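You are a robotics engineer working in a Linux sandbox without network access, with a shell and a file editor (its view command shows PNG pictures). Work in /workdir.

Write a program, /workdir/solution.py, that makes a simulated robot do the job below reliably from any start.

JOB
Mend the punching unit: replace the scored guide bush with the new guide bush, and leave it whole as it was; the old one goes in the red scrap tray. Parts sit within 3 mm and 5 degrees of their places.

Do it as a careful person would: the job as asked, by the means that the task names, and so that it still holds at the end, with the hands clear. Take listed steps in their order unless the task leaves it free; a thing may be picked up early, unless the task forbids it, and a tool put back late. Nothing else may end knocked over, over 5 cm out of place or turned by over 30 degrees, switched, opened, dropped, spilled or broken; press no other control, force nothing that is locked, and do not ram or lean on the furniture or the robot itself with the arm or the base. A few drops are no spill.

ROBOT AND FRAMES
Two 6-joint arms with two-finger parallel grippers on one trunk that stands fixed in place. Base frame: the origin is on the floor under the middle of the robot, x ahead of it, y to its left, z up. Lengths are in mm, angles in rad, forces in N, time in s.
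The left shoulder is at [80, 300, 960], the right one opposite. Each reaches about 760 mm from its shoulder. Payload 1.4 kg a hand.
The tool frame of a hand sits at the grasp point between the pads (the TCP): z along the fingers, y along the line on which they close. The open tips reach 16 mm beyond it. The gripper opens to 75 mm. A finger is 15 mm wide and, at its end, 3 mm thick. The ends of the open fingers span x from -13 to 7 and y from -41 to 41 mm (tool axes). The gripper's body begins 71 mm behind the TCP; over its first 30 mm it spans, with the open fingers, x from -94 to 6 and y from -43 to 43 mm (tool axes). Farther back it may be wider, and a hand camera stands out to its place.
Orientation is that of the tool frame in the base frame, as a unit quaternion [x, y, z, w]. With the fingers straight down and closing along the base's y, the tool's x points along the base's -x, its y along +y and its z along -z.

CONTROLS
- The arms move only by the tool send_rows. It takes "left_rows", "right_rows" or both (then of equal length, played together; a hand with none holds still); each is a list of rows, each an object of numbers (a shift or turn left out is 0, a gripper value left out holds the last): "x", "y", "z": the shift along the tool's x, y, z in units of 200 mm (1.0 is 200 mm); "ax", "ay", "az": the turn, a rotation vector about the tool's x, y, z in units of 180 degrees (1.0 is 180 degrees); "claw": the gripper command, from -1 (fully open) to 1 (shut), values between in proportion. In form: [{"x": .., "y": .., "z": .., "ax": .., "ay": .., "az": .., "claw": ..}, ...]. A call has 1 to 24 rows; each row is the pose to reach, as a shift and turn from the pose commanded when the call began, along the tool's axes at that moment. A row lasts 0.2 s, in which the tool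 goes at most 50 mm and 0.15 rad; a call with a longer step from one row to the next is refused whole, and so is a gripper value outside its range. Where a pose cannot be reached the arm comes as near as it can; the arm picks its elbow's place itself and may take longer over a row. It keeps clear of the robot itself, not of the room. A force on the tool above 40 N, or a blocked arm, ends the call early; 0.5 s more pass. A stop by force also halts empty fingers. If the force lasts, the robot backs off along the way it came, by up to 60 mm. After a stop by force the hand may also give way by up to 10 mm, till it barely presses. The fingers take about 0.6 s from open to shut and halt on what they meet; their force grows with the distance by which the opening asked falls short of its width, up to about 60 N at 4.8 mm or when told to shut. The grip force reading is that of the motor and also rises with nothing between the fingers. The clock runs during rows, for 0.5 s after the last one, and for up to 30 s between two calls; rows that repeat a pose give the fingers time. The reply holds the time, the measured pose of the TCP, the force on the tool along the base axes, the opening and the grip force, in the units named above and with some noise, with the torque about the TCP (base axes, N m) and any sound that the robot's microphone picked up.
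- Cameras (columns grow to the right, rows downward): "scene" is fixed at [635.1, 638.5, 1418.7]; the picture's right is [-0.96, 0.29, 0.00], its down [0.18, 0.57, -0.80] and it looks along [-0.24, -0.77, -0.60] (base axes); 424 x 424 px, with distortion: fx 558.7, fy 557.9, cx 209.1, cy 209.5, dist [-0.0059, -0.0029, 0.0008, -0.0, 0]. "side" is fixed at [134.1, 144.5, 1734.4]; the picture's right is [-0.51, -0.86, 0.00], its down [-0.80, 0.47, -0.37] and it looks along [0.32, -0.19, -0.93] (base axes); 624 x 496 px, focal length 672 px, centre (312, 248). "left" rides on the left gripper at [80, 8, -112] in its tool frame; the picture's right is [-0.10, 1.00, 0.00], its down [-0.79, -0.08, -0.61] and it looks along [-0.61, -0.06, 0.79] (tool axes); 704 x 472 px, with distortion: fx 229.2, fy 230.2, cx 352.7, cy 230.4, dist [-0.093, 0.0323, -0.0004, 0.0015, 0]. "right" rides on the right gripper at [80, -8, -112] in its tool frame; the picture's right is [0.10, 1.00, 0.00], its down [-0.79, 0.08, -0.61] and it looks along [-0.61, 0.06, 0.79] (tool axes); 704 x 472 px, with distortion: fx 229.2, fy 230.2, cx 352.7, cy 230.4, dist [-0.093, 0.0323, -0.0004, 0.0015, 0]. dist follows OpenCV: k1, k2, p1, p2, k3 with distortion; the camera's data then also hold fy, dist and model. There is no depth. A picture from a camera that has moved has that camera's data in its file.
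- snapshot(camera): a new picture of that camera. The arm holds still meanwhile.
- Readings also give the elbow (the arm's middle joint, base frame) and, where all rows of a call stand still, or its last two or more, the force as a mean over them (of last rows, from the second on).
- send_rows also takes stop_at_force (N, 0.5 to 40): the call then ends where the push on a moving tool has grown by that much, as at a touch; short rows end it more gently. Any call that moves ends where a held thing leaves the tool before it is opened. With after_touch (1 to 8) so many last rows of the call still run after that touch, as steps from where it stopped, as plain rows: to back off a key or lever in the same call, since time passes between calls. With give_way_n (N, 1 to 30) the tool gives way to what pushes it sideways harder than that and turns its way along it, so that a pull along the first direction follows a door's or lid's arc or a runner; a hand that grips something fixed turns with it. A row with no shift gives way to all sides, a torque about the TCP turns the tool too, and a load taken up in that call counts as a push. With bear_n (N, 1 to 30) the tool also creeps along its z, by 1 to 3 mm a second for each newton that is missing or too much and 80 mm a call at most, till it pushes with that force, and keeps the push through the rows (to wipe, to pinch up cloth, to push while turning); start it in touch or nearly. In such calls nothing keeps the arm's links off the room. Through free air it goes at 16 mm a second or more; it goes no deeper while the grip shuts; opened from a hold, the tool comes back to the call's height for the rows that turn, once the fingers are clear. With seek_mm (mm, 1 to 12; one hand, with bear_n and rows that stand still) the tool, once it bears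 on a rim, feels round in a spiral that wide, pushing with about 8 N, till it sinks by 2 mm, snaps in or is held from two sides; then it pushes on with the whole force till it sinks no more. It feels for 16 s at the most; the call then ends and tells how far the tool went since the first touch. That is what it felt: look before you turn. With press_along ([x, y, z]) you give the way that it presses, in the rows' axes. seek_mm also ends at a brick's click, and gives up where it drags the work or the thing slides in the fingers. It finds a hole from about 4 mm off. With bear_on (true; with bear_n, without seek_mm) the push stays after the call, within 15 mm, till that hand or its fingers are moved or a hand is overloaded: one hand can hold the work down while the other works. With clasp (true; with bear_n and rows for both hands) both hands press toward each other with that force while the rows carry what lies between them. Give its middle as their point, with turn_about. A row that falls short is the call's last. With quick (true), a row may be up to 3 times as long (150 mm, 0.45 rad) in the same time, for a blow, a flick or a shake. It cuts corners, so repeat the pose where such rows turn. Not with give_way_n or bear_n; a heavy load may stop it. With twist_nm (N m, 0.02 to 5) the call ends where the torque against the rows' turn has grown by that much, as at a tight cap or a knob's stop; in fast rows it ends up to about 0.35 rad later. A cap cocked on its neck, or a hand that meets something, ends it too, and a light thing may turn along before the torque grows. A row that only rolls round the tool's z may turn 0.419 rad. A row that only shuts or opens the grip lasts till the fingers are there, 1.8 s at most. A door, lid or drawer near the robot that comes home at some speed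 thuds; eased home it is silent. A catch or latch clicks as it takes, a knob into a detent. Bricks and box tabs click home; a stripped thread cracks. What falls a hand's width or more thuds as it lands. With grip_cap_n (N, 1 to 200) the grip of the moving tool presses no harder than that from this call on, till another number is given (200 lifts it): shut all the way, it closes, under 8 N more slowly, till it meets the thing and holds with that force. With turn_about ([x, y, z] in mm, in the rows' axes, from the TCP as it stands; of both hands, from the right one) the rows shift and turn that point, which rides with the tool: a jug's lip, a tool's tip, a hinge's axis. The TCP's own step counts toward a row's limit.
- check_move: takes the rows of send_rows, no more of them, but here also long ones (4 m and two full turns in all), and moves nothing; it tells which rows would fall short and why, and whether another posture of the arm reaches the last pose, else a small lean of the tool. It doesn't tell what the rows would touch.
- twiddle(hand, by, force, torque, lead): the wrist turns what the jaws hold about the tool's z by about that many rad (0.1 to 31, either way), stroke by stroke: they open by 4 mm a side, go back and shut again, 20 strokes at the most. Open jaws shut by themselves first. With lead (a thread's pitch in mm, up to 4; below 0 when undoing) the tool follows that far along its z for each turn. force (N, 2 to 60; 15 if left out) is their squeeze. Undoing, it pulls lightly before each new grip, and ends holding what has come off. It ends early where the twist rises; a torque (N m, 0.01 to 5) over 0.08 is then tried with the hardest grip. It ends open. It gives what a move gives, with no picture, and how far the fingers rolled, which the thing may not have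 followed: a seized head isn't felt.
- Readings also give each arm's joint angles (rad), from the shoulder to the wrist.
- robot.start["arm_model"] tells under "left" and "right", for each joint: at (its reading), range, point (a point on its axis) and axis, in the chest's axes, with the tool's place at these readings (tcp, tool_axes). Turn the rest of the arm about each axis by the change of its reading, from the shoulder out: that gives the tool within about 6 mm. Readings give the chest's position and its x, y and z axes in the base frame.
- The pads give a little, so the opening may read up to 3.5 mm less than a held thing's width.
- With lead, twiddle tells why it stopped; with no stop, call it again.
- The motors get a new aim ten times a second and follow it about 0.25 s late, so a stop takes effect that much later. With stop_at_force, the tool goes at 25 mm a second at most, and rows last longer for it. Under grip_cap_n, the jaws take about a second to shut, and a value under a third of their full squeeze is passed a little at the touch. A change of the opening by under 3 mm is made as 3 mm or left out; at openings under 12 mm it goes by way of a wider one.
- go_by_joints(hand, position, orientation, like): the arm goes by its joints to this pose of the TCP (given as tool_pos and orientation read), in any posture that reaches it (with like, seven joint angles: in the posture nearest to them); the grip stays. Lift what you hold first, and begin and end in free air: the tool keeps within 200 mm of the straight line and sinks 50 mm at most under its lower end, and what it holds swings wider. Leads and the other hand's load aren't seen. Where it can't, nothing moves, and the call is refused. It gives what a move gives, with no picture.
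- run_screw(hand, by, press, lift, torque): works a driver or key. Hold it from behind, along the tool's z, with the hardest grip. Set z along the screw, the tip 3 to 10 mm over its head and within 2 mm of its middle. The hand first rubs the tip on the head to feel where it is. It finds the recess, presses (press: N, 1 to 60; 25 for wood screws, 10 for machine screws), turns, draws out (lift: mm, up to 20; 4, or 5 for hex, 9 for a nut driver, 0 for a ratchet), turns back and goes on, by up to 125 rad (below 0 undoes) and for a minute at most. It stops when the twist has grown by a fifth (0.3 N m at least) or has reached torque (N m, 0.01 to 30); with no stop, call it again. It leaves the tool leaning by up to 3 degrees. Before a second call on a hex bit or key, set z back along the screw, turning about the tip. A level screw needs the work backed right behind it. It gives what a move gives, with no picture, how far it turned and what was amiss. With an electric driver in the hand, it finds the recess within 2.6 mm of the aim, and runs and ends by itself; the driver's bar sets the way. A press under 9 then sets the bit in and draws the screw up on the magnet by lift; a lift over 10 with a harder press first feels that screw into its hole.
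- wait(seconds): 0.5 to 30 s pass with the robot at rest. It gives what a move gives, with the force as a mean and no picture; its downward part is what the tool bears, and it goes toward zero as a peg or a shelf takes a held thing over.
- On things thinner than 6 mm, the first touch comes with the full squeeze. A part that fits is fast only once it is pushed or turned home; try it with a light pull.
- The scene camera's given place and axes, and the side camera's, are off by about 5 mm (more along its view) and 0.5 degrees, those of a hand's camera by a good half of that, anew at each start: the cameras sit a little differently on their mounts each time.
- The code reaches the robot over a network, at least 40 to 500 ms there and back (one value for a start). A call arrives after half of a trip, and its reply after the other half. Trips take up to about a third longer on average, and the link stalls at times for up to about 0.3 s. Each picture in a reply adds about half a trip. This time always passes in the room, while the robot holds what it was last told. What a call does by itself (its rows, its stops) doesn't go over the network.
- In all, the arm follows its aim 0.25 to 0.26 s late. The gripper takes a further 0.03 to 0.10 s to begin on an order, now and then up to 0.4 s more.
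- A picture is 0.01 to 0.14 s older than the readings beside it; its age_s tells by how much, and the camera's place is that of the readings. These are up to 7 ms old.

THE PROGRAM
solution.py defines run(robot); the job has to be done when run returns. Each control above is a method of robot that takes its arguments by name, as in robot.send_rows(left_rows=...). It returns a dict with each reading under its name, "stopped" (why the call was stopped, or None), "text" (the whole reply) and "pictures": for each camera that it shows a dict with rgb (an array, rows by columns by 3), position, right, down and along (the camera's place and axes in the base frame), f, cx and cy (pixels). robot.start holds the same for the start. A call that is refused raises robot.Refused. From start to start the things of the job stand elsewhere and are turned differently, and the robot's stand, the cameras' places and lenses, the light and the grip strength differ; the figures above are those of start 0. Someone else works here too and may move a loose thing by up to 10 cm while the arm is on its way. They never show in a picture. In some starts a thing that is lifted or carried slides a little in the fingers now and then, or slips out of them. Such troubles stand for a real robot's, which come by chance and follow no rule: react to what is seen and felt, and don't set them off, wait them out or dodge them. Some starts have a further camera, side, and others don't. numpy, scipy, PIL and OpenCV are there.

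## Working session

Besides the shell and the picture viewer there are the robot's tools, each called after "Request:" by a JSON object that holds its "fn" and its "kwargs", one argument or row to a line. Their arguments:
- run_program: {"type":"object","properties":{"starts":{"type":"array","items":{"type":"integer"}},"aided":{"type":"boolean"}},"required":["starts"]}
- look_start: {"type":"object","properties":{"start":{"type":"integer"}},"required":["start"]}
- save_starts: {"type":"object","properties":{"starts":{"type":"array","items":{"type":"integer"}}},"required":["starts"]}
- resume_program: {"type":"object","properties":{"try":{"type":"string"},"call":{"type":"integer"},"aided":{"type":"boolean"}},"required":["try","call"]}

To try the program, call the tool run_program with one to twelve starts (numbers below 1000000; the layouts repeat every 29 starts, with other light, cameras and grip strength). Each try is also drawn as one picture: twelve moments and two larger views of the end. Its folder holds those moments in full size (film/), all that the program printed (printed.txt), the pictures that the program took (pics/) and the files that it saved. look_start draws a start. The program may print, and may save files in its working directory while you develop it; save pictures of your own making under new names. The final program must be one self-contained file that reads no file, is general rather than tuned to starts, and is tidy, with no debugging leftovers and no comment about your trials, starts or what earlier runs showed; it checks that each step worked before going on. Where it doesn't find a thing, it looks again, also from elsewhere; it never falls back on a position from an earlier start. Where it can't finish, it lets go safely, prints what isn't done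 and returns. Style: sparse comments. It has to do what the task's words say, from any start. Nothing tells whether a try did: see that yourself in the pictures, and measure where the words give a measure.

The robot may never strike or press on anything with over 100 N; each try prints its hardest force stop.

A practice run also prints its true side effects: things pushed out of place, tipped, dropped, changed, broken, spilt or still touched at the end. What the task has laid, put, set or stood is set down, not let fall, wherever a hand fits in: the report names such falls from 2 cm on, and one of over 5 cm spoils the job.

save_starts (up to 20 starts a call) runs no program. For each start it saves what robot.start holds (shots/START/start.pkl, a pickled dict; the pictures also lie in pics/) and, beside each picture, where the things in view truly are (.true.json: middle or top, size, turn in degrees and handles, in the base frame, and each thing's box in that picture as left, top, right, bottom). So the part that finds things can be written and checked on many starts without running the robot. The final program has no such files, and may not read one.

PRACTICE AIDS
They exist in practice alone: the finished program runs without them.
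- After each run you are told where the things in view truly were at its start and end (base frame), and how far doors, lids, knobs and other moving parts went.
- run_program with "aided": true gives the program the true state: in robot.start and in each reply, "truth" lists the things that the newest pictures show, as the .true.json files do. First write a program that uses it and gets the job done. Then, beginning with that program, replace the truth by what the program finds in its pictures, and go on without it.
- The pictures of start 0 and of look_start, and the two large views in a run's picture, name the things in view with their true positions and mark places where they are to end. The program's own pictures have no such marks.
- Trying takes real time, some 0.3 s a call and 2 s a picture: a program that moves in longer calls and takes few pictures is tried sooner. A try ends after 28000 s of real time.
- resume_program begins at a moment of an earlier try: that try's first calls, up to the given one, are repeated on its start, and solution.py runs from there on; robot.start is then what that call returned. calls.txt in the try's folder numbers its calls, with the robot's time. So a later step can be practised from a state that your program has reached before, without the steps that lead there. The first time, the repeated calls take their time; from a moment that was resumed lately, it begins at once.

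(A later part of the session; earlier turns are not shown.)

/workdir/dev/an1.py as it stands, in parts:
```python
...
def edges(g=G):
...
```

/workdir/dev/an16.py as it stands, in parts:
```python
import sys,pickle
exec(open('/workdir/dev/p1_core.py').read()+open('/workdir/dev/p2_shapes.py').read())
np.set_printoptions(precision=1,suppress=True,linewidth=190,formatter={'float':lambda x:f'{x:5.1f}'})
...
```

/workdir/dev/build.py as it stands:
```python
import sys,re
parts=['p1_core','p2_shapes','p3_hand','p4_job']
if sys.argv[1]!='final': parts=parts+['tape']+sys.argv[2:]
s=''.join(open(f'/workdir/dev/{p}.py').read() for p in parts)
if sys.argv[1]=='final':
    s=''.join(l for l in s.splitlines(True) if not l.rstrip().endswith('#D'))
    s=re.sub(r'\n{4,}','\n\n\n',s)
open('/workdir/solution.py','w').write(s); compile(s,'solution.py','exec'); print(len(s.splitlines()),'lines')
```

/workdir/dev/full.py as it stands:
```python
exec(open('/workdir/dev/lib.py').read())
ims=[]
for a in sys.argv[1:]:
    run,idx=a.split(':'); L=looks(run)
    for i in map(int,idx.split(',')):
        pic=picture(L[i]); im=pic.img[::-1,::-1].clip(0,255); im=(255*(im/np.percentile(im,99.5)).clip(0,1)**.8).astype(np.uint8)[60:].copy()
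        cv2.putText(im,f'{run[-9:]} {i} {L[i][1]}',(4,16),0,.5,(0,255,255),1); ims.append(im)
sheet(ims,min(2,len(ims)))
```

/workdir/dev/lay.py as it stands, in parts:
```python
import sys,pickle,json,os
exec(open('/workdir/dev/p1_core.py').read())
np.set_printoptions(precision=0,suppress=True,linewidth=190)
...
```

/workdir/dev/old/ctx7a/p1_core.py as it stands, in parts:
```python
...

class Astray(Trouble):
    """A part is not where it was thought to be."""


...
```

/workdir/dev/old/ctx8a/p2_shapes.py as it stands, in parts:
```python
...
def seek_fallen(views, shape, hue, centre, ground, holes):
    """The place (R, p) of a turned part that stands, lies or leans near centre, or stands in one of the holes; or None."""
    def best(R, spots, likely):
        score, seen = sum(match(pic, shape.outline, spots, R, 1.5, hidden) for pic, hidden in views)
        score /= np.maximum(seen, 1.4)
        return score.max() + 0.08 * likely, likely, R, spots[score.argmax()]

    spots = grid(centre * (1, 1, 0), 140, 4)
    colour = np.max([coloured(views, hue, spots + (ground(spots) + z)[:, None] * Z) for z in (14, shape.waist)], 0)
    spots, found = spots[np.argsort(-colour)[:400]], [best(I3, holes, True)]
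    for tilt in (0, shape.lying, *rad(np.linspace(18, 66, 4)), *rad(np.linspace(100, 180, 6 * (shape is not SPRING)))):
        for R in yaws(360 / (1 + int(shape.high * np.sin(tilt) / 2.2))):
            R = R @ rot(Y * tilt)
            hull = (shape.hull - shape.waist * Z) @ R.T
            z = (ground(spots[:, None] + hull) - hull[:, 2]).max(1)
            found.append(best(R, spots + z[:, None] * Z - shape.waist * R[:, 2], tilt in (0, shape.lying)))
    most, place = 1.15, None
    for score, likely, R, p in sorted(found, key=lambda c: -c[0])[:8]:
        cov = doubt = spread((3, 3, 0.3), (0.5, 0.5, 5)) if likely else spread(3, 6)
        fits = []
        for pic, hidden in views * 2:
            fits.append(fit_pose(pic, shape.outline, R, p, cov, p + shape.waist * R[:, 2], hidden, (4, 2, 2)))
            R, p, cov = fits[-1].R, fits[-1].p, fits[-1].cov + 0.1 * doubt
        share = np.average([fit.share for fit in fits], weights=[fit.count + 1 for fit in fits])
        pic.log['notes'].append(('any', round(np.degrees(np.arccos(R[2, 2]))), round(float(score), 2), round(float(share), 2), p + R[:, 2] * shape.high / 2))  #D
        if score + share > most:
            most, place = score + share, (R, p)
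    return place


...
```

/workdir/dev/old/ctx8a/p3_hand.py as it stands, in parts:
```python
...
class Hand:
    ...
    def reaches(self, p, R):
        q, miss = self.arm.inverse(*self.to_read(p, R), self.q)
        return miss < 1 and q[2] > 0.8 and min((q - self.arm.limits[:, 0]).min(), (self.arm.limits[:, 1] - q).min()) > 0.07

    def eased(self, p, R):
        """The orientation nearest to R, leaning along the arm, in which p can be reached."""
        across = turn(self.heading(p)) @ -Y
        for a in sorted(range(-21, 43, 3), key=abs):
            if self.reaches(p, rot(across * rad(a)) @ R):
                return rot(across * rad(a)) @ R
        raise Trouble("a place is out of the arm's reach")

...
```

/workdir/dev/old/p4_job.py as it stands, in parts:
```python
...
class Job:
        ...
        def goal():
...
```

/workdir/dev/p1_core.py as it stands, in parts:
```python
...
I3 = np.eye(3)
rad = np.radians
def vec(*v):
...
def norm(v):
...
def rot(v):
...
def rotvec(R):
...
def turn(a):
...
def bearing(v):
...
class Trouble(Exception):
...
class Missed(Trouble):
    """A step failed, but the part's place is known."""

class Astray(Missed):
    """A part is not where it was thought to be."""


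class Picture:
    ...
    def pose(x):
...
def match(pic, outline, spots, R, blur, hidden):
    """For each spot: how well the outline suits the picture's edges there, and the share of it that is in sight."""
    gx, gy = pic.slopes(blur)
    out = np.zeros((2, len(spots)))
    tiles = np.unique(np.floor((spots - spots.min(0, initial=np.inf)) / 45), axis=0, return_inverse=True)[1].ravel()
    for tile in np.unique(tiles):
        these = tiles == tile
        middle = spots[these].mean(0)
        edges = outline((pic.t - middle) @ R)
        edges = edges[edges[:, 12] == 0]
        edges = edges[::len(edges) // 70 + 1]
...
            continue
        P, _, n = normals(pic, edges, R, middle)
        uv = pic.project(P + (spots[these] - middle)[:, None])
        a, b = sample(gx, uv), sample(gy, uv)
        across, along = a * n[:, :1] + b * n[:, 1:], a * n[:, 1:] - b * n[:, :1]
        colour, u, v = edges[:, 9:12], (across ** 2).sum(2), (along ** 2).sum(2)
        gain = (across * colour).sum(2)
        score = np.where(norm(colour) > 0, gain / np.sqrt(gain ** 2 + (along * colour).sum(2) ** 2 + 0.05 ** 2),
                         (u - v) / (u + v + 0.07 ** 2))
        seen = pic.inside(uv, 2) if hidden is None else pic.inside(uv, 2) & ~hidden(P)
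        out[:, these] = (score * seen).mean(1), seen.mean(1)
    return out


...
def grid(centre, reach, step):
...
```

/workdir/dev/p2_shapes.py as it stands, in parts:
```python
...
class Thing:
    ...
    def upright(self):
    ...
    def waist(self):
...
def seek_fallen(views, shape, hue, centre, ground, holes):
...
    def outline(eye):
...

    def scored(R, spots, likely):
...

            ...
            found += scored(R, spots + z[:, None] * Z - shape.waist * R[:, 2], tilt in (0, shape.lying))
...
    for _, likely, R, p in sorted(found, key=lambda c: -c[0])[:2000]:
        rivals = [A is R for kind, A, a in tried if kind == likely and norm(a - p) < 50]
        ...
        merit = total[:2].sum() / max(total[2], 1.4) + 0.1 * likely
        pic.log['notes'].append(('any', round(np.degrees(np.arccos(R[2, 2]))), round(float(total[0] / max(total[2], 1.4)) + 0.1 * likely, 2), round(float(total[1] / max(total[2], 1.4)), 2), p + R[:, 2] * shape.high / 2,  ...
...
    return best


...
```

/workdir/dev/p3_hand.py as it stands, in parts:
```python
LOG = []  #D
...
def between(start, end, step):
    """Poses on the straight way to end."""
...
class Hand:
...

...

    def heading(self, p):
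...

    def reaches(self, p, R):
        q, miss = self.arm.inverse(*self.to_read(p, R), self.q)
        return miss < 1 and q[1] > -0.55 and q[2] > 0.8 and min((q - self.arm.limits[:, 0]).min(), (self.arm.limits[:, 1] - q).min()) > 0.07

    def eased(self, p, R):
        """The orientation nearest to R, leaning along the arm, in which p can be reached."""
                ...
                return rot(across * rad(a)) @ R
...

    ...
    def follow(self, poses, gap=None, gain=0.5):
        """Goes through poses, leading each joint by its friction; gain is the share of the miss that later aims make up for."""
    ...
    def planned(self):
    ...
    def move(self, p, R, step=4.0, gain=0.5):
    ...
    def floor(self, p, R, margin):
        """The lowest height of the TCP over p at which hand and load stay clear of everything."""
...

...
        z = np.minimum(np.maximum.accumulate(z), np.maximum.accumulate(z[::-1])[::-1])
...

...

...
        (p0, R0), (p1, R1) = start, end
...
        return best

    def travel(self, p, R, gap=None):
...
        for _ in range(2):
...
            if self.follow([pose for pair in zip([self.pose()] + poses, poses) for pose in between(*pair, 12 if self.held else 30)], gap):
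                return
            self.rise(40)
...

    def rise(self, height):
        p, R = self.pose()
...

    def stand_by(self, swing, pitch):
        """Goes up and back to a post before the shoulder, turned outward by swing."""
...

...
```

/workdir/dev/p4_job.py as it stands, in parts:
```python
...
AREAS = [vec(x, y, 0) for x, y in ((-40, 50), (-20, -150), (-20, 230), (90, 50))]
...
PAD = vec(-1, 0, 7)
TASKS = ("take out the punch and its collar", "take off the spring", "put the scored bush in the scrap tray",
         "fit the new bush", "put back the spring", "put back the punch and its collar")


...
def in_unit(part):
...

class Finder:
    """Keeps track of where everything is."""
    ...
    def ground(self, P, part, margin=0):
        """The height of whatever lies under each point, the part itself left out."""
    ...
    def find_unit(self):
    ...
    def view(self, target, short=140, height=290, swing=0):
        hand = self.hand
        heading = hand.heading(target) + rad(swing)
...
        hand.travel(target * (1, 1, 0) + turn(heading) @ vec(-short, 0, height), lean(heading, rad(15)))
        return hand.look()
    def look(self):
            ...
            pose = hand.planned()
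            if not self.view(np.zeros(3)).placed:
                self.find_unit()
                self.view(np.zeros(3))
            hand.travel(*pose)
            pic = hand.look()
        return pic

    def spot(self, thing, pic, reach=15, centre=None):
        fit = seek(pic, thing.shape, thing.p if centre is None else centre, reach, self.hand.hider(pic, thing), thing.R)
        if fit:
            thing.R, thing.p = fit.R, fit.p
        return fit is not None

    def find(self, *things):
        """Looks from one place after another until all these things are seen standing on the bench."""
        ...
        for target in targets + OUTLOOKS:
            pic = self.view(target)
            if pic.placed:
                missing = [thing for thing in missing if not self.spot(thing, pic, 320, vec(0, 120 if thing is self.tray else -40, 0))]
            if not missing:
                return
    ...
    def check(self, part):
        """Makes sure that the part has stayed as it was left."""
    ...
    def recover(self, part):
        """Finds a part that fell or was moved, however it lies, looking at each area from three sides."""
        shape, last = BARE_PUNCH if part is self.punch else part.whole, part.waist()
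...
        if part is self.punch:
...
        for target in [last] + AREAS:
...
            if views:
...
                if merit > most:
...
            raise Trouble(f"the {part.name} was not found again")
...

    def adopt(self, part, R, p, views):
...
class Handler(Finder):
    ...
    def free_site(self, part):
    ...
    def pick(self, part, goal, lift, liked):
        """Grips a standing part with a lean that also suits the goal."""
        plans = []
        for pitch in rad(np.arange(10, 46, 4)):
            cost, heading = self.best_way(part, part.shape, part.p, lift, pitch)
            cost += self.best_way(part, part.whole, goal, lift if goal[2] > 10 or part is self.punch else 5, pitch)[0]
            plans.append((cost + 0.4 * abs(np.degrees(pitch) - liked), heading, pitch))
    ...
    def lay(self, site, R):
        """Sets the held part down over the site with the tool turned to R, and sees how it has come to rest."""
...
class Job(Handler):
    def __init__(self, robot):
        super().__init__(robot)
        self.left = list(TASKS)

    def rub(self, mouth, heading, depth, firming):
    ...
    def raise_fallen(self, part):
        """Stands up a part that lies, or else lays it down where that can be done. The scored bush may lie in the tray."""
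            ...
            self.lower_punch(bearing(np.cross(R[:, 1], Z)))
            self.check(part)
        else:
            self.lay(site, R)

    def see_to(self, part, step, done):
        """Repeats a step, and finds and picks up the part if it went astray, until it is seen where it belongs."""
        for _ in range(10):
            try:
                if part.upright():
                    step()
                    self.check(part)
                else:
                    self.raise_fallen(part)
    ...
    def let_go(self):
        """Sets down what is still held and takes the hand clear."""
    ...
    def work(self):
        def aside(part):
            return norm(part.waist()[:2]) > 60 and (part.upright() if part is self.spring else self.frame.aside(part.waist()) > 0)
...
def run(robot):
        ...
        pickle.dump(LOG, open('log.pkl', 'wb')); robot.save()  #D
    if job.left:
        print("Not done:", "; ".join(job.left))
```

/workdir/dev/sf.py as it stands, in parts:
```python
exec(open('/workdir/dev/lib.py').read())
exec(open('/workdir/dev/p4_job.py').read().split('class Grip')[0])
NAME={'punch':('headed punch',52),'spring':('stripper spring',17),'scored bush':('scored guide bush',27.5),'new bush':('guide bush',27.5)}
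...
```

```bash
cd /workdir
python3 - <<'EOF'
s=open('dev/p2_shapes.py').read()
s=s.replace('"""The place (R, p) of a turned part that stands, lies or leans near centre, or stands in one of the holes; or None."""','"""The best (merit, R, p) for a turned part that stands, lies or leans near centre, or stands in one of the holes."""')
s=s.replace("most, place, tried = 1.24, None, []","best, tried = (0, I3, centre), []")
s=s.replace('''        if merit > most:
            most, place = merit, (R, p)
    return place
''','''        if merit > best[0]:
            best = merit, R, p
    return best
''')
s=s.replace("for coarse, likely, R, p in sorted(found","for _, likely, R, p in sorted(found").replace(", round(coarse, 2)))  #D",", 0))  #D")
open('dev/p2_shapes.py','w').write(s)

s=open('dev/p1_core.py').read()
s=s.replace('''        edges = edges[::len(edges) // 70 + 1]
''','''        edges = edges[::len(edges) // 70 + 1]
        if not len(edges):
            continue
''')
open('dev/p1_core.py','w').write(s)

s=open('dev/p3_hand.py').read()
s=s.replace('''        return miss < 1 and q[2] > 0.8 and min(''','''        return miss < 1 and q[1] > -0.55 and q[2] > 0.8 and min(''')
a=s.index('    def travel('); b=s.index('    def stand_by')
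s=s[:a]+'''    def path(self, *stops):
        """Poses through the stops, raised over everything in the way."""
        margin = 18 + min(10 * norm(rotvec(stops[-1][1] @ stops[0][1].T)) ** 2, 20)
        poses = [stops[0]] + [pose for pair in zip(stops, stops[1:]) for pose in between(*pair, 20)]
        floors = np.array([self.floor(*pose, margin) for pose in poses])
        z = np.array([max(floors[max(k - 2, 0):k + 3].max(), p[2]) for k, (p, _) in enumerate(poses)])
        z = np.minimum(np.maximum.accumulate(z), np.maximum.accumulate(z[::-1])[::-1])
        return [(vec(*p[:2], h), R) for (p, R), h in zip(poses + poses[-1:], np.r_[z, max(floors[-1], poses[-1][0][2])])]

    def low_path(self, start, end):
        """The way on which the held part hangs least high over the bench: straight, or round the near side."""
        def exposure(poses):
            feet = np.array([p + R @ self.held.in_p for p, R in poses])
            return norm(np.diff(feet, axis=0)) @ (feet[1:, 2] + 20)

        best = self.path(start, end)
        (p0, R0), (p1, R1) = start, end
        for share, x in product((0.15, 0.5, 0.85), (-66, -90)):
            via = vec(x, p0[1] + share * (p1[1] - p0[1]), min(p0[2], p1[2])), rot(share * rotvec(R1 @ R0.T)) @ R0
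            poses = self.path(start, via, end)
            if exposure(poses) < 0.9 * exposure(best) and all(self.reaches(*pose) for pose in poses[1:-2]):
                best = poses
        return best

    def travel(self, p, R, gap=None):
        """Goes to p, or to the lowest clear place above it."""
        for _ in range(2):
            poses = (self.low_path if self.held else self.path)(self.pose(), (p, R))
            if poses[0][0][2] > self.pose()[0][2] + 6:
                self.rise(poses[0][0][2] - self.pose()[0][2])
            poses = [(a, self.eased(a, A)) for a, A in poses[1:]]
            if self.follow([pose for pair in zip([self.pose()] + poses, poses) for pose in between(*pair, 12 if self.held else 30)], gap):
                return
            self.rise(40)
        raise Missed("the arm was stopped on its way")

    def rise(self, height):
        p, R = self.pose()
        with suppress(Missed):
            R = self.eased(p + height * Z, R)
        self.move(p + height * Z, R, 8)

'''+s[b:]
s=s.replace('''raise Trouble("a place is out of the arm's reach")''','''raise Missed("a place is out of the arm's reach")''')
open('dev/p3_hand.py','w').write(s)

s=open('dev/p4_job.py').read()
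s=s.replace('''        heading = hand.heading(target) + rad(swing)
        hand.travel(''','''        heading = hand.heading(target) + rad(swing)
        short = min(short, norm(hand.outward(target)) - 200)
        hand.travel(''')
s=s.replace('''        for target in [last] + AREAS:
            views = list(islice(self.views(target, part), 3))
            holes = part.home + np.arange(56)[:, None] * Z
            if part is self.punch:
                holes = np.vstack([holes, grid(self.block.p + 6 * Z, 104, 4)])
            place = views and seek_fallen(views, shape, part.hue, target, lambda P: self.ground(P, part, -2), holes)
            if place:
                return self.adopt(part, *place, views)
        raise Trouble(f"the {part.name} was not found again")
''','''        holes, most, place = part.home + np.arange(0, 56, 2)[:, None] * Z, 1.18, None
        if part is self.punch:
            holes = np.vstack([holes, grid(self.block.p + 6 * Z, 104, 3)])
        for target in [last] + AREAS:
            views = list(islice(self.views(target, part), 3)) if most < 1.4 else []
            if views:
                merit, R, p = seek_fallen(views, shape, part.hue, target, lambda P: self.ground(P, part, -2), holes)
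                if merit > most:
                    most, place = merit, (R, p, views)
        if place is None:
            raise Trouble(f"the {part.name} was not found again")
        self.adopt(part, *place)
''')
open('dev/p4_job.py','w').write(s)
s=open('dev/p3_hand.py').read()
s=s.replace('''    def heading(self, p):
        return bearing(p - turn(-self.state[6]) @ (self.shoulder - self.state[7:]))
''','''    def outward(self, p):
        return (p - turn(-self.state[6]) @ (self.shoulder - self.state[7:])) * (1, 1, 0)

    def heading(self, p):
        return bearing(self.outward(p))
''')
open('dev/p3_hand.py','w').write(s)
EOF
grep -n "Trouble\b" dev/p3_hand.py dev/p4_job.py
```

```text
dev/p4_job.py:64:        raise Trouble("the punching unit was not found")
dev/p4_job.py:101:        raise Trouble("not found: " + ", ".join(thing.name for thing in missing))
dev/p4_job.py:123:            with suppress(Trouble):
dev/p4_job.py:141:            raise Trouble(f"the {part.name} was not found again")
dev/p4_job.py:159:                raise Trouble("the collar has come off the punch")
dev/p4_job.py:310:        raise Trouble(f"the {holder.name} was lost from sight")
dev/p4_job.py:372:            raise Trouble(f"the {part.name} lies where it can't be gripped")
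dev/p4_job.py:501:        raise Trouble("the punch would not go into the tool block")
dev/p4_job.py:545:        raise Trouble("the punch would not go into the bush")
dev/p4_job.py:582:        raise Trouble(f"the {part.name} could not be put in its place")
dev/p4_job.py:587:        with suppress(Trouble):
dev/p4_job.py:593:        with suppress(Trouble):
dev/p4_job.py:617:            except Trouble as trouble:
dev/p4_job.py:620:                print("Trouble:", trouble)
dev/p4_job.py:630:    except (Trouble, robot.Refused) as trouble:
dev/p4_job.py:631:        print("Trouble:", trouble)
```

```bash
cd /workdir; python3 - <<'EOF'
s=open('dev/p1_core.py').read()
s=s.replace("class Astray(Missed):","class Astray(Trouble):")
open('dev/p1_core.py','w').write(s)
s=open('dev/p4_job.py').read()
s=s.replace('''            pic = self.view(target)
            if pic.placed:
                missing = [thing for thing in missing if not self.spot(thing, pic, 320, vec(0, 120 if thing is self.tray else -40, 0))]
''','''            with suppress(Missed):
                pic = self.view(target)
                if pic.placed:
                    missing = [thing for thing in missing if not self.spot(thing, pic, 320, vec(0, 120 if thing is self.tray else -40, 0))]
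''')
s=s.replace('''            with suppress(Trouble):
                pic = self.view(target, short, 190, swing)''','''            with suppress(Missed):
                pic = self.view(target, short, 190, swing)''')
s=s.replace('''        """Grips a standing part with a lean that also suits the goal."""
        plans = []
''','''        """Grips a standing part with a lean that also suits the goal."""
        if self.hand.held:
            return
        plans = []
''')
s=s.replace('''                    self.check(part)
                else:
                    self.raise_fallen(part)
            except Missed as missed:
                LOG.append(('astray', str(missed)))  #D
                self.failures += 1
                if isinstance(missed, Astray):
                    self.recover(part)
            if done(part):
''','''                    self.check(part)
                elif self.hand.held:
                    self.lay(self.free_site(part), self.hand.planned()[1])
                else:
                    self.raise_fallen(part)
            except (Missed, Astray) as failure:
                LOG.append(('astray', str(failure)))  #D
                self.failures += 1
                if isinstance(failure, Astray):
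                    self.recover(part)
            if done(part) and not self.hand.held:
''')
s=s.replace('''TASKS = ("take out the punch and its collar", "take off the spring", "put the scored bush in the scrap tray",
         "fit the new bush", "put back the spring", "put back the punch and its collar")
''','')
s=s.replace('''        self.left = list(TASKS)
''','''        self.steps = {"take out the punch and its collar": (self.punch, self.park_punch, self.is_aside),
                      "take off the spring": (self.spring, self.park_spring, self.is_aside),
                      "put the scored bush in the scrap tray": (self.old, self.scrap_old, self.is_scrapped),
                      "fit the new bush": (self.new, self.fit_new, is_home),
                      "put back the spring": (self.spring, self.refit_spring, is_home),
                      "put back the punch and its collar": (self.punch, self.refit_punch, is_home)}

    def is_aside(self, part):
        return norm(part.waist()[:2]) > 60 and (part.upright() if part is self.spring else self.frame.aside(part.waist()) > 0)

    def is_scrapped(self, part):
        return self.tray.aside(part.waist()) < -8 and part.waist()[2] < 55
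''')
s=s.replace('''class Finder:''','''def is_home(part):
    return norm(part.p - part.home) < 0.1


class Finder:''')
a=s.index('        def aside(part):'); b=s.index('        self.view(np.zeros(3))\n\n\ndef run')
s=s[:a]+'''        self.find_unit()
        self.find(self.new, self.block, self.tray)
        for name, (part, step, done) in list(self.steps.items()):
            try:
                self.see_to(part, step, done)
                del self.steps[name]
            except Trouble as trouble:
                # The unit can still be mended if the scored bush is lost once it is out.
                if part is not self.old or in_unit(part):
                    raise
                print("Trouble:", trouble)
                self.let_go()
'''+s[b:]
s=s.replace('''    if job.left:
        print("Not done:", "; ".join(job.left))''','''    if job.steps:
        print("Not done:", "; ".join(job.steps))''')
open('dev/p4_job.py','w').write(s)
EOF
python3 dev/build.py dev
```

```text
1625 lines
```

Request:
{"fn": "run_program", "kwargs": {
  "starts": [47,56,67,58],
  "aided": true
}}

```text
start 47: the program ran to its end; ended at 897 s after 585 calls; force stops 0; side effects: none; picture: runs/030_start47/film.png
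truly, at the start (base frame, mm): guide bush middle [628.0, 225.0, 767.0], turned -8.0 degrees; stripper spring middle [534.0, 220.0, 849.0], turned -45.0 degrees; spring collar middle [534.0, 220.0, 871.0], turned -45.0 degrees; headed punch middle [534.0, 220.0, 838.0], turned -45.0 degrees; scored guide bush middle [534.0, 220.0, 811.0], turned -45.0 degrees; red scrap tray top [370.0, 370.0, 744.0], turned -45.0 degrees; green plug gauge middle [245.0, 461.0, 773.0], turned -45.0 degrees; red plug gauge middle [279.0, 495.0, 773.0], turned -45.0 degrees; white plug gauge middle [231.0, 509.0, 773.0], turned -45.0 degrees; scrap tray middle [370.0, 370.0, 754.0], turned -45.0 degrees; blue plug gauge middle [197.0, 475.0, 773.0], turned -45.0 degrees; yellow plug gauge middle [264.0, 543.0, 773.0], turned -45.0 degrees; gauge block middle [246.0, 494.0, 751.0], turned -45.0 degrees; door middle [298.0, -511.0, 999.0], turned to 0.0 degrees (shut 0.0, open 100.0); punching unit frame middle [495.0, 259.0, 781.0], turned -45.0 degrees; leaflet middle [666.0, 383.0, 873.0], turned -45.0 degrees
truly, at the end (base frame, mm): guide bush middle [534.0, 220.0, 811.0], turned 52.0 degrees; stripper spring middle [534.0, 220.0, 849.0], turned -46.0 degrees; spring collar middle [534.0, 220.0, 871.0], turned -60.0 degrees; headed punch middle [534.0, 220.0, 838.0], turned -68.0 degrees; scored guide bush middle [333.0, 363.0, 771.0], turned -23.0 degrees; red scrap tray top [370.0, 370.0, 744.0], turned -45.0 degrees; punching unit frame middle [495.0, 259.0, 781.0], turned -45.0 degrees; door middle [298.0, -511.0, 999.0], turned to 0.0 degrees (shut 0.0, open 100.0); scrap tray middle [370.0, 370.0, 754.0], turned -45.0 degrees; tool block middle [585.0, 140.0, 755.0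], turned -45.0 degrees; leaflet middle [666.0, 383.0, 873.0], turned -45.0 degrees; green plug gauge middle [245.0, 461.0, 773.0], turned -45.0 degrees; red plug gauge middle [279.0, 495.0, 773.0], turned -45.0 degrees; gauge block middle [246.0, 494.0, 751.0], turned -45.0 degrees
truly, parts that move: door turns from 0 (shut) to 100 (open) degrees: 0 at the start, 0 to 0 on the way, 0 at the end

start 56: the program ran to its end; ended at 527 s after 393 calls; force stops 0; side effects: none; picture: runs/030_start56/film.png
truly, at the start (base frame, mm): guide bush middle [527.0, 255.0, 767.0], turned -63.0 degrees; stripper spring middle [463.0, 220.0, 849.0], turned -45.0 degrees; spring collar middle [463.0, 220.0, 871.0], turned -45.0 degrees; headed punch middle [463.0, 220.0, 838.0], turned -45.0 degrees; scored guide bush middle [463.0, 220.0, 811.0], turned -45.0 degrees; red scrap tray top [299.0, 370.0, 744.0], turned -45.0 degrees; scrap tray middle [299.0, 370.0, 754.0], turned -45.0 degrees; punching unit frame middle [424.0, 259.0, 781.0], turned -45.0 degrees; door middle [228.0, -511.0, 999.0], turned to 0.0 degrees (shut 0.0, open 100.0); red plug gauge middle [208.0, 495.0, 773.0], turned -45.0 degrees; green plug gauge middle [174.0, 461.0, 773.0], turned -45.0 degrees; yellow plug gauge middle [194.0, 543.0, 773.0], turned -45.0 degrees; gauge block middle [175.0, 494.0, 751.0], turned -45.0 degrees; blue plug gauge middle [126.0, 475.0, 773.0], turned -45.0 degrees; leaflet middle [619.0, 355.0, 873.0], turned -45.0 degrees; tool block middle [515.0, 140.0, 755.0], turned -45.0 degrees
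truly, at the end (base frame, mm): guide bush middle [463.0, 220.0, 811.0], turned -91.0 degrees; stripper spring middle [462.0, 221.0, 849.0], turned -48.0 degrees; spring collar middle [462.0, 220.0, 871.0], turned -29.0 degrees; headed punch middle [463.0, 220.0, 838.0], turned -35.0 degrees; scored guide bush middle [259.0, 357.0, 771.0], turned -18.0 degrees; red scrap tray top [299.0, 370.0, 744.0], turned -45.0 degrees; door middle [228.0, -511.0, 999.0], turned to 0.0 degrees (shut 0.0, open 100.0); punching unit frame middle [424.0, 259.0, 781.0], turned -45.0 degrees; scrap tray middle [299.0, 370.0, 754.0], turned -45.0 degrees; tool block middle [515.0, 140.0, 755.0], turned -45.0 degrees; green plug gauge middle [174.0, 461.0, 773.0], turned -45.0 degrees; leaflet middle [619.0, 355.0, 873.0], turned -45.0 degrees; red plug gauge middle [208.0, 495.0, 773.0], turned -45.0 degrees; blue plug gauge middle [126.0, 475.0, 773.0], turned -45.0 degrees; gauge block middle [175.0, 494.0, 751.0], turned -45.0 degrees
truly, parts that move: door turns from 0 (shut) to 100 (open) degrees: 0 at the start, 0 to 0 on the way, 0 at the end

start 67: the program ran to its end; ended at 556 s after 392 calls; force stops 0; side effects: none; picture: runs/030_start67/film.png
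truly, at the start (base frame, mm): guide bush middle [325.0, -394.0, 767.0], turned -119.0 degrees; stripper spring middle [362.0, -463.0, 849.0], turned -135.0 degrees; spring collar middle [362.0, -463.0, 871.0], turned -135.0 degrees; headed punch middle [362.0, -463.0, 838.0], turned -135.0 degrees; scored guide bush middle [362.0, -463.0, 811.0], turned -135.0 degrees; red scrap tray top [511.0, -299.0, 744.0], turned -135.0 degrees; tool block middle [282.0, -515.0, 755.0], turned -135.0 degrees; punching unit frame middle [401.0, -424.0, 781.0], turned -135.0 degrees; leaflet middle [526.0, -549.0, 873.0], turned -135.0 degrees
truly, at the end (base frame, mm): guide bush middle [362.0, -463.0, 811.0], turned -134.0 degrees; stripper spring middle [362.0, -463.0, 849.0], turned -135.0 degrees; spring collar middle [361.0, -463.0, 871.0], turned -134.0 degrees; headed punch middle [361.0, -463.0, 838.0], turned -128.0 degrees; scored guide bush middle [478.0, -291.0, 771.0], turned -104.0 degrees; red scrap tray top [511.0, -299.0, 744.0], turned -135.0 degrees; punching unit frame middle [401.0, -424.0, 781.0], turned -135.0 degrees; tool block middle [281.0, -515.0, 755.0], turned -135.0 degrees; leaflet middle [526.0, -549.0, 873.0], turned -135.0 degrees; scrap tray middle [511.0, -299.0, 754.0], turned -135.0 degrees

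start 58: the program ran to its end; ended at 403 s after 264 calls; force stops 0; side effects: none; picture: runs/030_start58/film.png
truly, at the start (base frame, mm): guide bush middle [415.0, -159.0, 767.0], turned -17.0 degrees; stripper spring middle [483.0, -122.0, 849.0], turned -90.0 degrees; spring collar middle [483.0, -122.0, 871.0], turned -90.0 degrees; headed punch middle [483.0, -122.0, 838.0], turned -90.0 degrees; scored guide bush middle [483.0, -122.0, 811.0], turned -90.0 degrees; red scrap tray top [473.0, 100.0, 744.0], turned -90.0 degrees; tool block middle [463.0, -215.0, 755.0], turned -90.0 degrees; punching unit frame middle [483.0, -66.0, 781.0], turned -90.0 degrees; scrap tray middle [473.0, 100.0, 754.0], turned -90.0 degrees; green plug gauge middle [449.0, 253.0, 773.0], turned -90.0 degrees; blue plug gauge middle [425.0, 297.0, 773.0], turned -90.0 degrees; red plug gauge middle [497.0, 253.0, 773.0], turned -90.0 degrees; white plug gauge middle [473.0, 297.0, 773.0], turned -90.0 degrees; gauge block middle [473.0, 275.0, 751.0], turned -90.0 degrees; yellow plug gauge middle [521.0, 297.0, 773.0], turned -90.0 degrees; leaflet middle [678.0, -166.0, 873.0], turned -92.0 degrees
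truly, at the end (base frame, mm): guide bush middle [483.0, -122.0, 812.0], turned -18.0 degrees; stripper spring middle [482.0, -122.0, 849.0], turned -86.0 degrees; spring collar middle [482.0, -122.0, 871.0], turned -87.0 degrees; headed punch middle [482.0, -122.0, 838.0], turned -90.0 degrees; scored guide bush middle [444.0, 81.0, 771.0], turned -61.0 degrees; red scrap tray top [473.0, 100.0, 744.0], turned -90.0 degrees; tool block middle [463.0, -215.0, 755.0], turned -90.0 degrees; punching unit frame middle [483.0, -67.0, 781.0], turned -90.0 degrees; blue plug gauge middle [425.0, 297.0, 773.0], turned -90.0 degrees; green plug gauge middle [449.0, 253.0, 773.0], turned -90.0 degrees; white plug gauge middle [473.0, 297.0, 773.0], turned -90.0 degrees; red plug gauge middle [497.0, 253.0, 773.0], turned -90.0 degrees; gauge block middle [473.0, 275.0, 751.0], turned -90.0 degrees; yellow plug gauge middle [521.0, 297.0, 773.0], turned -90.0 degrees; stamped bracket middle [417.0, 470.0, 751.0], turned -90.0 degrees; leaflet middle [678.0, -166.0, 873.0], turned -92.0 degrees
```

```bash
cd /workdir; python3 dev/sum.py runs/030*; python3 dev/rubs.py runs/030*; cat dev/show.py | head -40
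```

```text
== 030_start47 
  10 unplaced bring 0.41
  13 unplaced thread 0.09
 18 c60 the punch has not stayed in its place
  21 any 4 0.81 0.79 other 85 0.72 0.5
  found punch (14 -92 82) t0 err (3 -1 24) T 4
== 030_start56 
== 030_start58 
== 030_start67 
030 47 new p41 err -3.1 0.3 0.9 n44 z0 -0.3 out0 -0.5 range -0.7..1.6 miss end z -0.1
030 47 new p41 err -3.7 0.4 0.5 n44 z0 -0.1 out0 1.0 range -0.5..1.5 miss end z -0.6
030 47 new p41 err -3.8 0.1 0.5 n44 z0 0.3 out0 0.0 range -0.3..0.9 miss end z -0.3
030 47 new p43 err -3.5 0.2 1.1 n44 z0 -0.5 out0 0.7 range 0.7..2.2 miss end z 0.1
030 47 new p18 err -0.1 -0.3 0.0 n17 z0 -1.7 out0 -1.4 range -1.5..-0.8 IN k8 at -0.8 end z -7.2
030 47 spr p18 err -0.5 -0.6 0.7 n5 z0 0.3 out0 -1.0 range -1.0..-0.8 IN k3 at -0.8 end z -7.2
030 56 new p14 err 1.2 0.6 -1.4 n15 z0 -1.5 out0 -1.6 range -1.6..-0.4 IN k5 at -0.4 end z -10.2
030 56 spr p18 err -0.7 0.1 0.1 n44 z0 -0.3 out0 -1.3 range -1.3..2.7 miss end z -0.6
030 56 spr p18 err -0.5 -0.1 0.4 n4 z0 -0.8 out0 -0.6 range -1.2..-0.6 miss end z -4.2
030 58 new p18 err -1.3 0.3 -0.3 n7 z0 -2.2 out0 -2.3 range -2.4..-0.8 IN k5 at -0.8 end z -7.0
030 58 spr p18 err -1.0 0.5 0.2 n3 z0 -0.3 out0 -0.7 range -1.1..-0.7 IN k2 at -1.1 end z -5.9
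030 67 new p18 err 1.2 -0.1 -1.5 n44 z0 -3.2 out0 -1.3 range -1.3..2.0 miss end z -4.4
030 67 new p18 err 0.4 0.4 -1.8 n44 z0 -1.4 out0 -1.9 range -2.5..2.9 IN k16 at 2.9 end z -4.7
030 67 new p22 err 0.2 0.1 -0.6 n6 z0 -2.6 out0 -3.8 range -3.8..-1.8 IN k5 at -1.8 end z -7.1
030 67 spr p19 err -0.3 0.1 -0.4 n2 z0 -2.8 out0 -1.1 range -1.2..-1.1 miss end z -6.2
exec(open('/workdir/dev/lib.py').read())
NAME={'punch':('spring collar',85),'spring':('stripper spring',17),'scored bush':('scored guide bush',27.5),'new bush':('guide bush',27.5)}
def f(v): return '('+' '.join(f'{x:.1f}' for x in np.ravel(v))+')'
def fmt(n): return ' '.join(f(x) if isinstance(x,np.ndarray) else str(x) for x in n)
run=sys.argv[1]; a,b=(int(sys.argv[2]),int(sys.argv[3])) if len(sys.argv)>3 else (0,9999); sends='s' in sys.argv[4:]
k=-1; T={}; call=0
for l in load(run):
    if l[0]=='send':
        call+=1
        if sends and a<=k<b: r=l[2]; s=l[1]; print(f"      c{call} n{l[7]} t{r['clock']:.0f} tcp{f(l[5][0])} lag{f(vec(*r[s+'_tool_pos'])-l[3])} F{f(r[s+'_ft_force'])} Mz{r[s+'_moment'][2]} g{r[s+'_finger_gap']} {r['stopped'] or ''}", l[6] and list(l[6]) or '')
        elif l[2]['stopped'] or 'out of reach' in l[2]['text']:
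            if a<=k<b: print('   STOP',call,l[2]['stopped'],[x for x in l[2]['text'].split('\n') if 'reach' in x])
    elif l[0]=='look':
        k+=1; call+=1; T=truth(l,T); d=l[4]
        if not a<=k<b: continue
        t=f"{k} c{call} {l[1]} {d['share']:.2f}/{d['count']} tcp{f(d['tcp'])} g{d['gap']:.1f}"
        if d['held']:
            R,p=d['things'][d['held']]; t+=f" part{f(p)} tilt{f(np.degrees(R[:2,2]))}"
            n,h=NAME[d['held']]
            if n in truth(l) and 'punching unit frame' in T: t+=f" err{f(p+R[:,2]*h-toW(T,n)[0])} T{T[n].get('tilt')}"
        print(t,'|'.join(fmt(n) for n in d['notes']))
    elif l[0] in('rub','wring'):
        if a<=k<b: print(f(l[2])+(f'F{l[3]:.0f}' if l[0]=='wring' else ''),end=' ')
    elif l[0] not in('mount',) and a<=k<b: print('  ',fmt(l[:2]),*[f(np.r_[x[0],np.degrees(x[1:])]) if l[0]=='plan' else f(x) if isinstance(x,np.ndarray) else x for x in l[2:]])
```

```bash
cd /workdir; cat dev/rubs.py; python3 dev/rubs.py runs/02[5-9]* | cut -c1-110; python3 dev/show.py 030_start47 7 19 | cut -c1-200
```

```text
exec(open('/workdir/dev/lib.py').read())
NAME={'spring':('stripper spring',17),'new bush':('guide bush',27.5)}
for run in sys.argv[1:]:
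    run=run.split('/')[-1]; T={}; cur=[]; info=None
    def flush():
        if not cur: return
        a=np.array(cur); z=a[:,2]; d=np.nonzero(z<np.median(z[:3])-2.2)[0]; k=d[0] if len(d) else None
        o=a[:k if k else None,0]
        print(run[:3],run[9:],info,f'n{len(a)} z0 {z[0]:.1f} out0 {a[0,0]:.1f} range {o.min():.1f}..{o.max():.1f}', f'IN k{k} at {a[k-1,0]:.1f}' if k else 'miss', f'end z {z[-1]:.1f}')
    for l in load(run):
        if l[0]=='look':
            flush(); cur=[]; T=truth(l,T); d=l[4]
            if d['held'] in NAME and NAME[d['held']][0] in T:
                R,p=d['things'][d['held']]; n,h=NAME[d['held']]; e=p+R[:,2]*h-toW(T,n)[0]
                A=turn(bearing(np.cross(d['axes'][:,1],Z))); e=e@A; info=f"{d['held'][:3]} p{np.degrees(np.arctan2(-d['axes'][2,0],-d['axes'][2,2])):.0f} err {e[0]:.1f} {e[1]:.1f} {e[2]:.1f}"
        elif l[0]=='rub': cur.append(l[2])
    flush()
025 16 new p18 err -1.2 -0.1 0.0 n7 z0 -1.5 out0 0.1 range -1.9..0.1 IN k6 at -1.9 end z -7.2
025 16 spr p18 err -1.3 0.3 0.2 n5 z0 0.4 out0 -0.1 range -0.1..-0.0 IN k3 at -0.1 end z -6.4
025 25 new p18 err -0.1 -0.0 0.3 n19 z0 -2.2 out0 -1.7 range -1.7..1.6 IN k14 at 1.6 end z -7.1
025 25 spr p18 err 0.3 0.9 -0.5 n13 z0 -0.5 out0 -0.2 range -1.4..0.1 IN k11 at -1.4 end z -8.1
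025 27 new p15 err 0.4 -0.1 -1.3 n19 z0 -0.6 out0 -1.2 range -1.3..2.6 IN k16 at 2.6 end z -10.3
025 27 spr p18 err -1.2 0.3 0.2 n15 z0 -0.2 out0 0.6 range -0.5..0.6 IN k13 at -0.4 end z -5.0
025 28 new p18 err 0.3 0.7 -1.2 n13 z0 -0.8 out0 -1.4 range -1.9..0.4 IN k11 at 0.4 end z -7.3
025 28 spr p23 err -0.9 -0.3 -0.4 n5 z0 -0.6 out0 -0.9 range -1.5..-0.8 IN k4 at -1.5 end z -7.3
7 c20 close_in 0.97/148 tcp(-3.1 5.0 145.7) g56.0 
8 c22 grasp 0.98/146 tcp(-2.4 4.0 144.9) g32.8 
9 c27 lift 0.95/98 tcp(-1.8 2.4 242.6) g32.8 part(0.5 -1.4 143.7) tilt(0.2 -0.0) err(0.8 -1.7 -1.3) T0 held 0.91 225 (0.5 -0.5 0.1) (-0.1 -0.2 0.0)
10 c29 bring 0.41/9 tcp(11.3 -86.2 145.9) g32.8 part(14.1 -90.1 47.1) tilt(-0.0 -0.4) err(-2.2 -4.0 -0.9) T0 
11 c32 bring 0.85/203 tcp(-74.8 112.9 292.2) g32.8 part(-82.8 121.6 193.9) tilt(6.4 -7.5) err(5.3 -0.9 -3.3) T10 
12 c35 bring 1.00/22 tcp(12.5 -86.0 144.4) g32.8 part(15.2 -89.4 45.6) tilt(0.1 -0.6) err(2.6 -3.1 -0.4) T1 held 0.9 223 (-0.2 0.1 0.0) (-0.1 -0.1 -0.0)|seek 0.74 0.74 175 (13.7 -95.6 -0.0)
13 c40 thread 0.09/9 tcp(9.5 -90.6 127.0) g32.8 part(11.5 -93.3 28.2) tilt(0.3 -1.0) err(-0.7 -4.6 0.1) T2 held 0.66 156 (-0.1 0.9 0.0) (0.4 -0.2 -0.0)|slid 0.59 142 (5.2 -10.8 3.5) (-7.3 -3.8 -0.1)
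14 c46 tip_depth 0.96/25 tcp(10.5 -91.3 121.5) g32.8 part(12.9 -94.0 22.7) tilt(0.1 -0.5) err(0.3 -3.1 0.7) T1 along 0.65 0.0
15 c48 tip_depth 0.96/27 tcp(10.0 -90.5 115.8) g32.8 part(12.5 -93.4 17.0) tilt(0.0 -0.3) err(0.6 -3.1 1.0) T1 along 0.67 0.0
16 c52 lower_collar 0.66/25 tcp(12.5 -95.0 68.2) g32.8 part(16.0 -99.9 -30.5) tilt(-0.6 0.8) err(0.4 -3.6 -0.6) T1 
17 c57 release 0.83/43 tcp(9.6 -86.3 51.0) g32.8 part(14.8 -89.8 -47.7) tilt(-1.5 0.0) err(0.5 1.1 2.3) T1 
18 c60 check 0.65/34 tcp(10.3 -86.4 51.8) g55.6 seek 0.25 0.74 34 (14.1 -94.0 30.0)
   astray the punch has not stayed in its placeTraceback (most recent call last):
  File "/workdir/dev/rubs.py", line 10, in <module>
    for l in load(run):
             ~~~~^^^^^
  File "<string>", line 5, in load
FileNotFoundError: [Errno 2] No such file or directory: '/workdir/runs/026_start40/log.pkl'
```

```bash
cd /workdir; python3 dev/show.py 030_start67 | grep -n "new bush" | head -3;  python3 dev/show.py 030_start67 34 52 | cut -c1-900
```

```text
41:   plan new bush (14.4 25.9 18.0)
34 c126 bring 0.95/106 tcp(-35.0 202.5 112.6) g34.3 part(-31.4 203.7 54.9) tilt(-1.2 0.9) err(0.5 -1.3 -0.6) T1 held 0.9 134 (-0.1 -0.1 0.0) (-0.1 -0.0 -0.0)|seek 0.81 0.46 97 (-6.3 221.4 -0.0)
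35 c132 release 0.74/81 tcp(-41.5 200.7 62.0) g34.3 part(-39.8 202.3 4.2) tilt(0.4 0.3) err(0.0 -1.6 -0.3) T1 
36 c135 check 0.75/82 tcp(-41.0 201.3 62.8) g57.3 seek 0.67 0.89 162 (-40.1 202.5 4.0)
   plan new bush (14.4 25.9 18.0)
37 c138 grasp 0.99/145 tcp(-75.7 26.4 92.1) g57.3 seek 0.81 0.91 163 (-75.0 24.0 0.0)
38 c140 close_in 0.98/101 tcp(-75.8 22.4 73.4) g57.3 seek 0.79 0.9 164 (-74.9 24.0 0.0)
39 c146 close_in 0.91/60 tcp(-78.0 21.1 57.9) g57.3 seek 0.78 0.89 163 (-75.0 23.9 0.0)
40 c148 grasp 0.95/56 tcp(-78.4 21.3 57.3) g34.6 
41 c151 lift 0.97/70 tcp(-82.0 22.2 72.4) g34.6 part(-78.7 24.0 15.1) tilt(0.5 0.0) err(0.7 1.0 -0.4) T1 held 0.89 133 (0.2 0.5 0.0) (0.3 0.0 -0.0)
42 c154 bring 0.96/303 tcp(-5.5 -6.0 153.4) g34.6 part(-1.2 -3.4 96.2) tilt(-0.0 -0.8) err(0.9 0.8 -1.3) T1 held 0.85 127 (0.0 -0.1 0.0) (0.3 -0.2 -0.0)
43 c158 rub 0.94/292 tcp(-4.3 -2.7 145.3) g34.6 part(-0.4 -0.6 88.0) tilt(0.4 -0.5) err(1.2 0.2 -1.5) T1 held 0.88 131 (0.0 0.0 0.0) (0.4 -0.2 -0.0)
(-1.3 -0.1 -3.2) (-0.8 2.1 -3.7) (0.5 -2.0 -4.2) (0.5 1.9 -4.0) (0.4 -2.4 -4.0) (0.4 1.8 -4.2) (0.9 -2.5 -4.6) (0.7 1.7 -4.2) (0.5 -2.4 -4.1) (0.6 2.1 -4.2) (0.9 -2.8 -4.3) (1.2 3.0 -4.4) (1.5 -3.0 -4.6) (1.6 2.9 -4.5) (1.9 -3.0 -4.6) (2.0 2.7 -4.7) (2.0 -3.0 -4.5) (1.5 2.8 -4.7) (1.3 -3.2 -4.5) (1.5 2.9 -4.8) (1.4 -3.1 -4.5) (1.1 3.0 -4.7) (1.1 -3.3 -4.5) (1.2 2.9 -4.6) (1.4 -3.1 -4.4) (1.0 2.9 -4.4) (1.2 -3.4 -4.4) (1.4 3.0 -4.5) (2.0 -3.5 -4.5) (1.7 2.9 -4.6) (2.0 -3.4 -4.5) (1.9 3.2 -4.6) (1.8 -3.2 -4.6) (1.3 3.1 -4.7) (1.4 -3.2 -4.4) (1.1 2.8 -4.6) (0.7 -3.2 -4.5) (0.7 3.3 -4.6) (0.6 -3.3 -4.5) (1.0 3.0 -4.6) (1.1 -3.0 -4.5) (0.9 2.9 -4.7) (1.3 -3.1 -4.4) (1.3 3.2 -4.4) 44 c209 lift 0.94/295 tcp(-1.9 -1.6 155.7) g34.3 part(2.1 0.2 98.5) tilt(0.3 -0.1) err(1.6 0.5 -1.0) T4 held 0.67 98 (-1.4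 -0.1 0.0) (-0.0 1.8 0.0)
45 c211 bring 0.94/296 tcp(-2.8 -1.9 157.3) g34.3 part(-0.2 -0.2 100.1) tilt(0.3 -0.2) err(0.6 0.1 -1.4) T4 held 0.68 99 (0.0 0.0 0.0) (0.1 1.8 0.0)
46 c215 rub 0.95/296 tcp(-5.4 -2.4 145.8) g34.3 part(-2.7 -0.5 88.7) tilt(0.2 -0.3) err(0.3 0.4 -1.8) T4 held 0.74 106 (-0.1 0.0 0.0) (0.2 2.0 0.0)
(-1.9 -0.6 -1.4) (-2.5 3.4 -2.1) (-2.0 -0.7 -2.5) (-2.2 2.6 -2.4) (-2.1 -1.2 -2.1) (-2.1 2.9 -2.3) (-1.7 -1.4 -2.4) (1.6 5.1 -2.3) (1.8 -2.3 -2.3) (1.9 1.9 -2.5) (2.0 -2.9 -2.6) (1.9 5.1 -2.6) (2.1 -2.8 -2.8) (2.2 2.4 -2.8) (2.5 -3.0 -3.4) (2.9 4.3 -3.9) (2.5 -1.8 -4.5) (2.1 3.0 -4.7) (2.0 -1.7 -4.7) (1.9 3.2 -4.9) (2.3 -1.8 -4.5) (1.8 3.2 -4.9) (2.1 -1.9 -4.8) (1.8 3.4 -4.8) (1.7 -1.8 -4.9) (2.0 3.1 -4.8) (2.3 -2.1 -4.4) (2.5 3.9 -4.5) (2.3 -2.1 -4.6) (2.4 3.8 -4.7) (2.5 -2.0 -4.4) (2.5 4.0 -4.7) (2.2 -1.9 -4.5) (2.0 3.3 -4.7) (1.4 -1.9 -4.8) (2.1 4.2 -4.7) (1.5 -2.0 -4.9) (1.9 3.6 -4.7) (1.7 -1.9 -4.6) (1.4 3.6 -4.8) (1.9 -2.0 -4.9) (2.2 4.1 -4.9) (2.4 -1.9 -4.7) (2.6 4.2 -4.7) 47 c266 lift 0.94/297 tcp(-2.4 -4.4 155.6) g34.3 part(0.2 -2.7 98.5) tilt(0.2 -0.1) err(1.1 0.5 -2.0) T5 held 0.65 95 (0.1 -0.2 0.0) (-0.1 1.9 0.0)|slid 0.8 113 (-2.4 -1.0 1.1) (-0.6 3.5 -0.0)
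48 c268 bring 0.94/296 tcp(-3.3 -2.9 155.8) g34.3 part(0.4 -1.6 99.9) tilt(0.1 -0.2) err(-0.3 0.1 -0.6) T1 held 0.82 116 (0.1 0.2 -0.0) (0.4 0.0 -0.0)
49 c272 rub 0.95/299 tcp(-1.5 -1.6 143.8) g34.3 part(2.2 -0.2 87.9) tilt(0.2 -0.1) err(0.2 0.1 -0.6) T1 held 0.87 123 (-0.1 0.2 -0.0) (0.6 0.2 -0.0)
(-3.8 -0.2 -2.6) (-3.6 2.0 -3.1) (-3.3 -1.2 -3.2) (-3.4 2.5 -3.4) (-1.8 -2.3 -4.8) (-2.0 2.2 -7.1) (-0.6 2.1 74.9)F4 (-0.5 -0.9 73.7)F5 (-1.4 0.3 71.6)F6 (-1.3 -1.0 70.1)F7 50 c286 wring 0.99/240 tcp(-4.1 -0.5 126.1) g34.3 part(-0.3 0.5 70.2) tilt(0.2 0.1) err(-0.3 0.2 -0.3) T1 
(-0.5 1.1 70.2)F8 (-1.1 -0.7 68.9)F9 (-0.9 0.2 67.1)F9 (-1.3 -0.1 65.3)F10 51 c291 wring 0.99/237 tcp(-4.2 -0.9 119.6) g34.3 part(-0.3 0.2 63.7) tilt(0.1 0.0) err(0.4 0.5 0.2) T1 
(-0.3 0.5 63.7)F11 (-0.3 -1.0 60.9)F11 (-0.4 0.3 59.0)F12 (-0.5 -1.2 56.1)F12 
```

```bash
cd /workdir; python3 dev/full.py 030_start47:10,13,18,12; python3 dev/show.py 030_start47 19 24 | cut -c1-160;  python3 dev/show.py 030_start47 | grep -A8 "plan punch" | tail -9 | cut -c1-160
```

```text
19 c63 views 0.94/49 tcp(-7.3 -61.3 182.7) g55.6 
20 c65 views 0.97/73 tcp(33.9 -65.2 202.8) g55.6 
21 c68 views 0.95/267 tcp(-24.5 -87.9 185.4) g55.6 any 84 0.72 0.48 (101.1 -0.2 10.1) 0|any 85 0.72 0.5 (100.7 -3.0 10.5) 0|any 84 0.62 0.32 (117.6 3.0 10.6) 0|
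   found punch (14.0 -91.7 30.0) (0.0 0.0 1.0) 5.0
   plan spring (27.4 -55.7 18.0)
22 c70 grasp 0.96/161 tcp(-5.5 1.1 171.0) g52.7 
23 c72 close_in 0.96/162 tcp(-1.0 1.2 136.2) g52.7 
   plan punch (40.5 -44.6 30.0)
86 c515 grasp 1.00/13 tcp(10.0 -89.2 175.1) g56.0 
87 c517 grasp 0.89/265 tcp(-76.4 112.4 287.3) g56.0 
88 c519 grasp 1.00/13 tcp(14.6 -90.9 173.0) g56.0 seek 0.8 0.8 80 (12.9 -95.2 30.0)
89 c522 close_in 0.90/57 tcp(5.4 -85.2 63.8) g56.0 seek 0.57 0.6 61 (12.3 -91.3 30.0)
90 c526 close_in 0.78/46 tcp(5.5 -86.7 48.7) g56.0 seek 0.62 0.62 63 (12.9 -91.8 30.0)
91 c528 close_in 0.90/52 tcp(8.1 -86.4 59.5) g56.0 seek 0.59 0.62 63 (12.5 -91.8 30.0)
92 c532 close_in 0.81/51 tcp(7.4 -84.6 51.5) g56.0 seek 0.56 0.66 67 (12.6 -91.6 30.0)
93 c534 close_in 0.86/54 tcp(7.0 -84.3 59.3) g56.0 seek 0.59 0.64 65 (12.5 -91.7 30.0)
```

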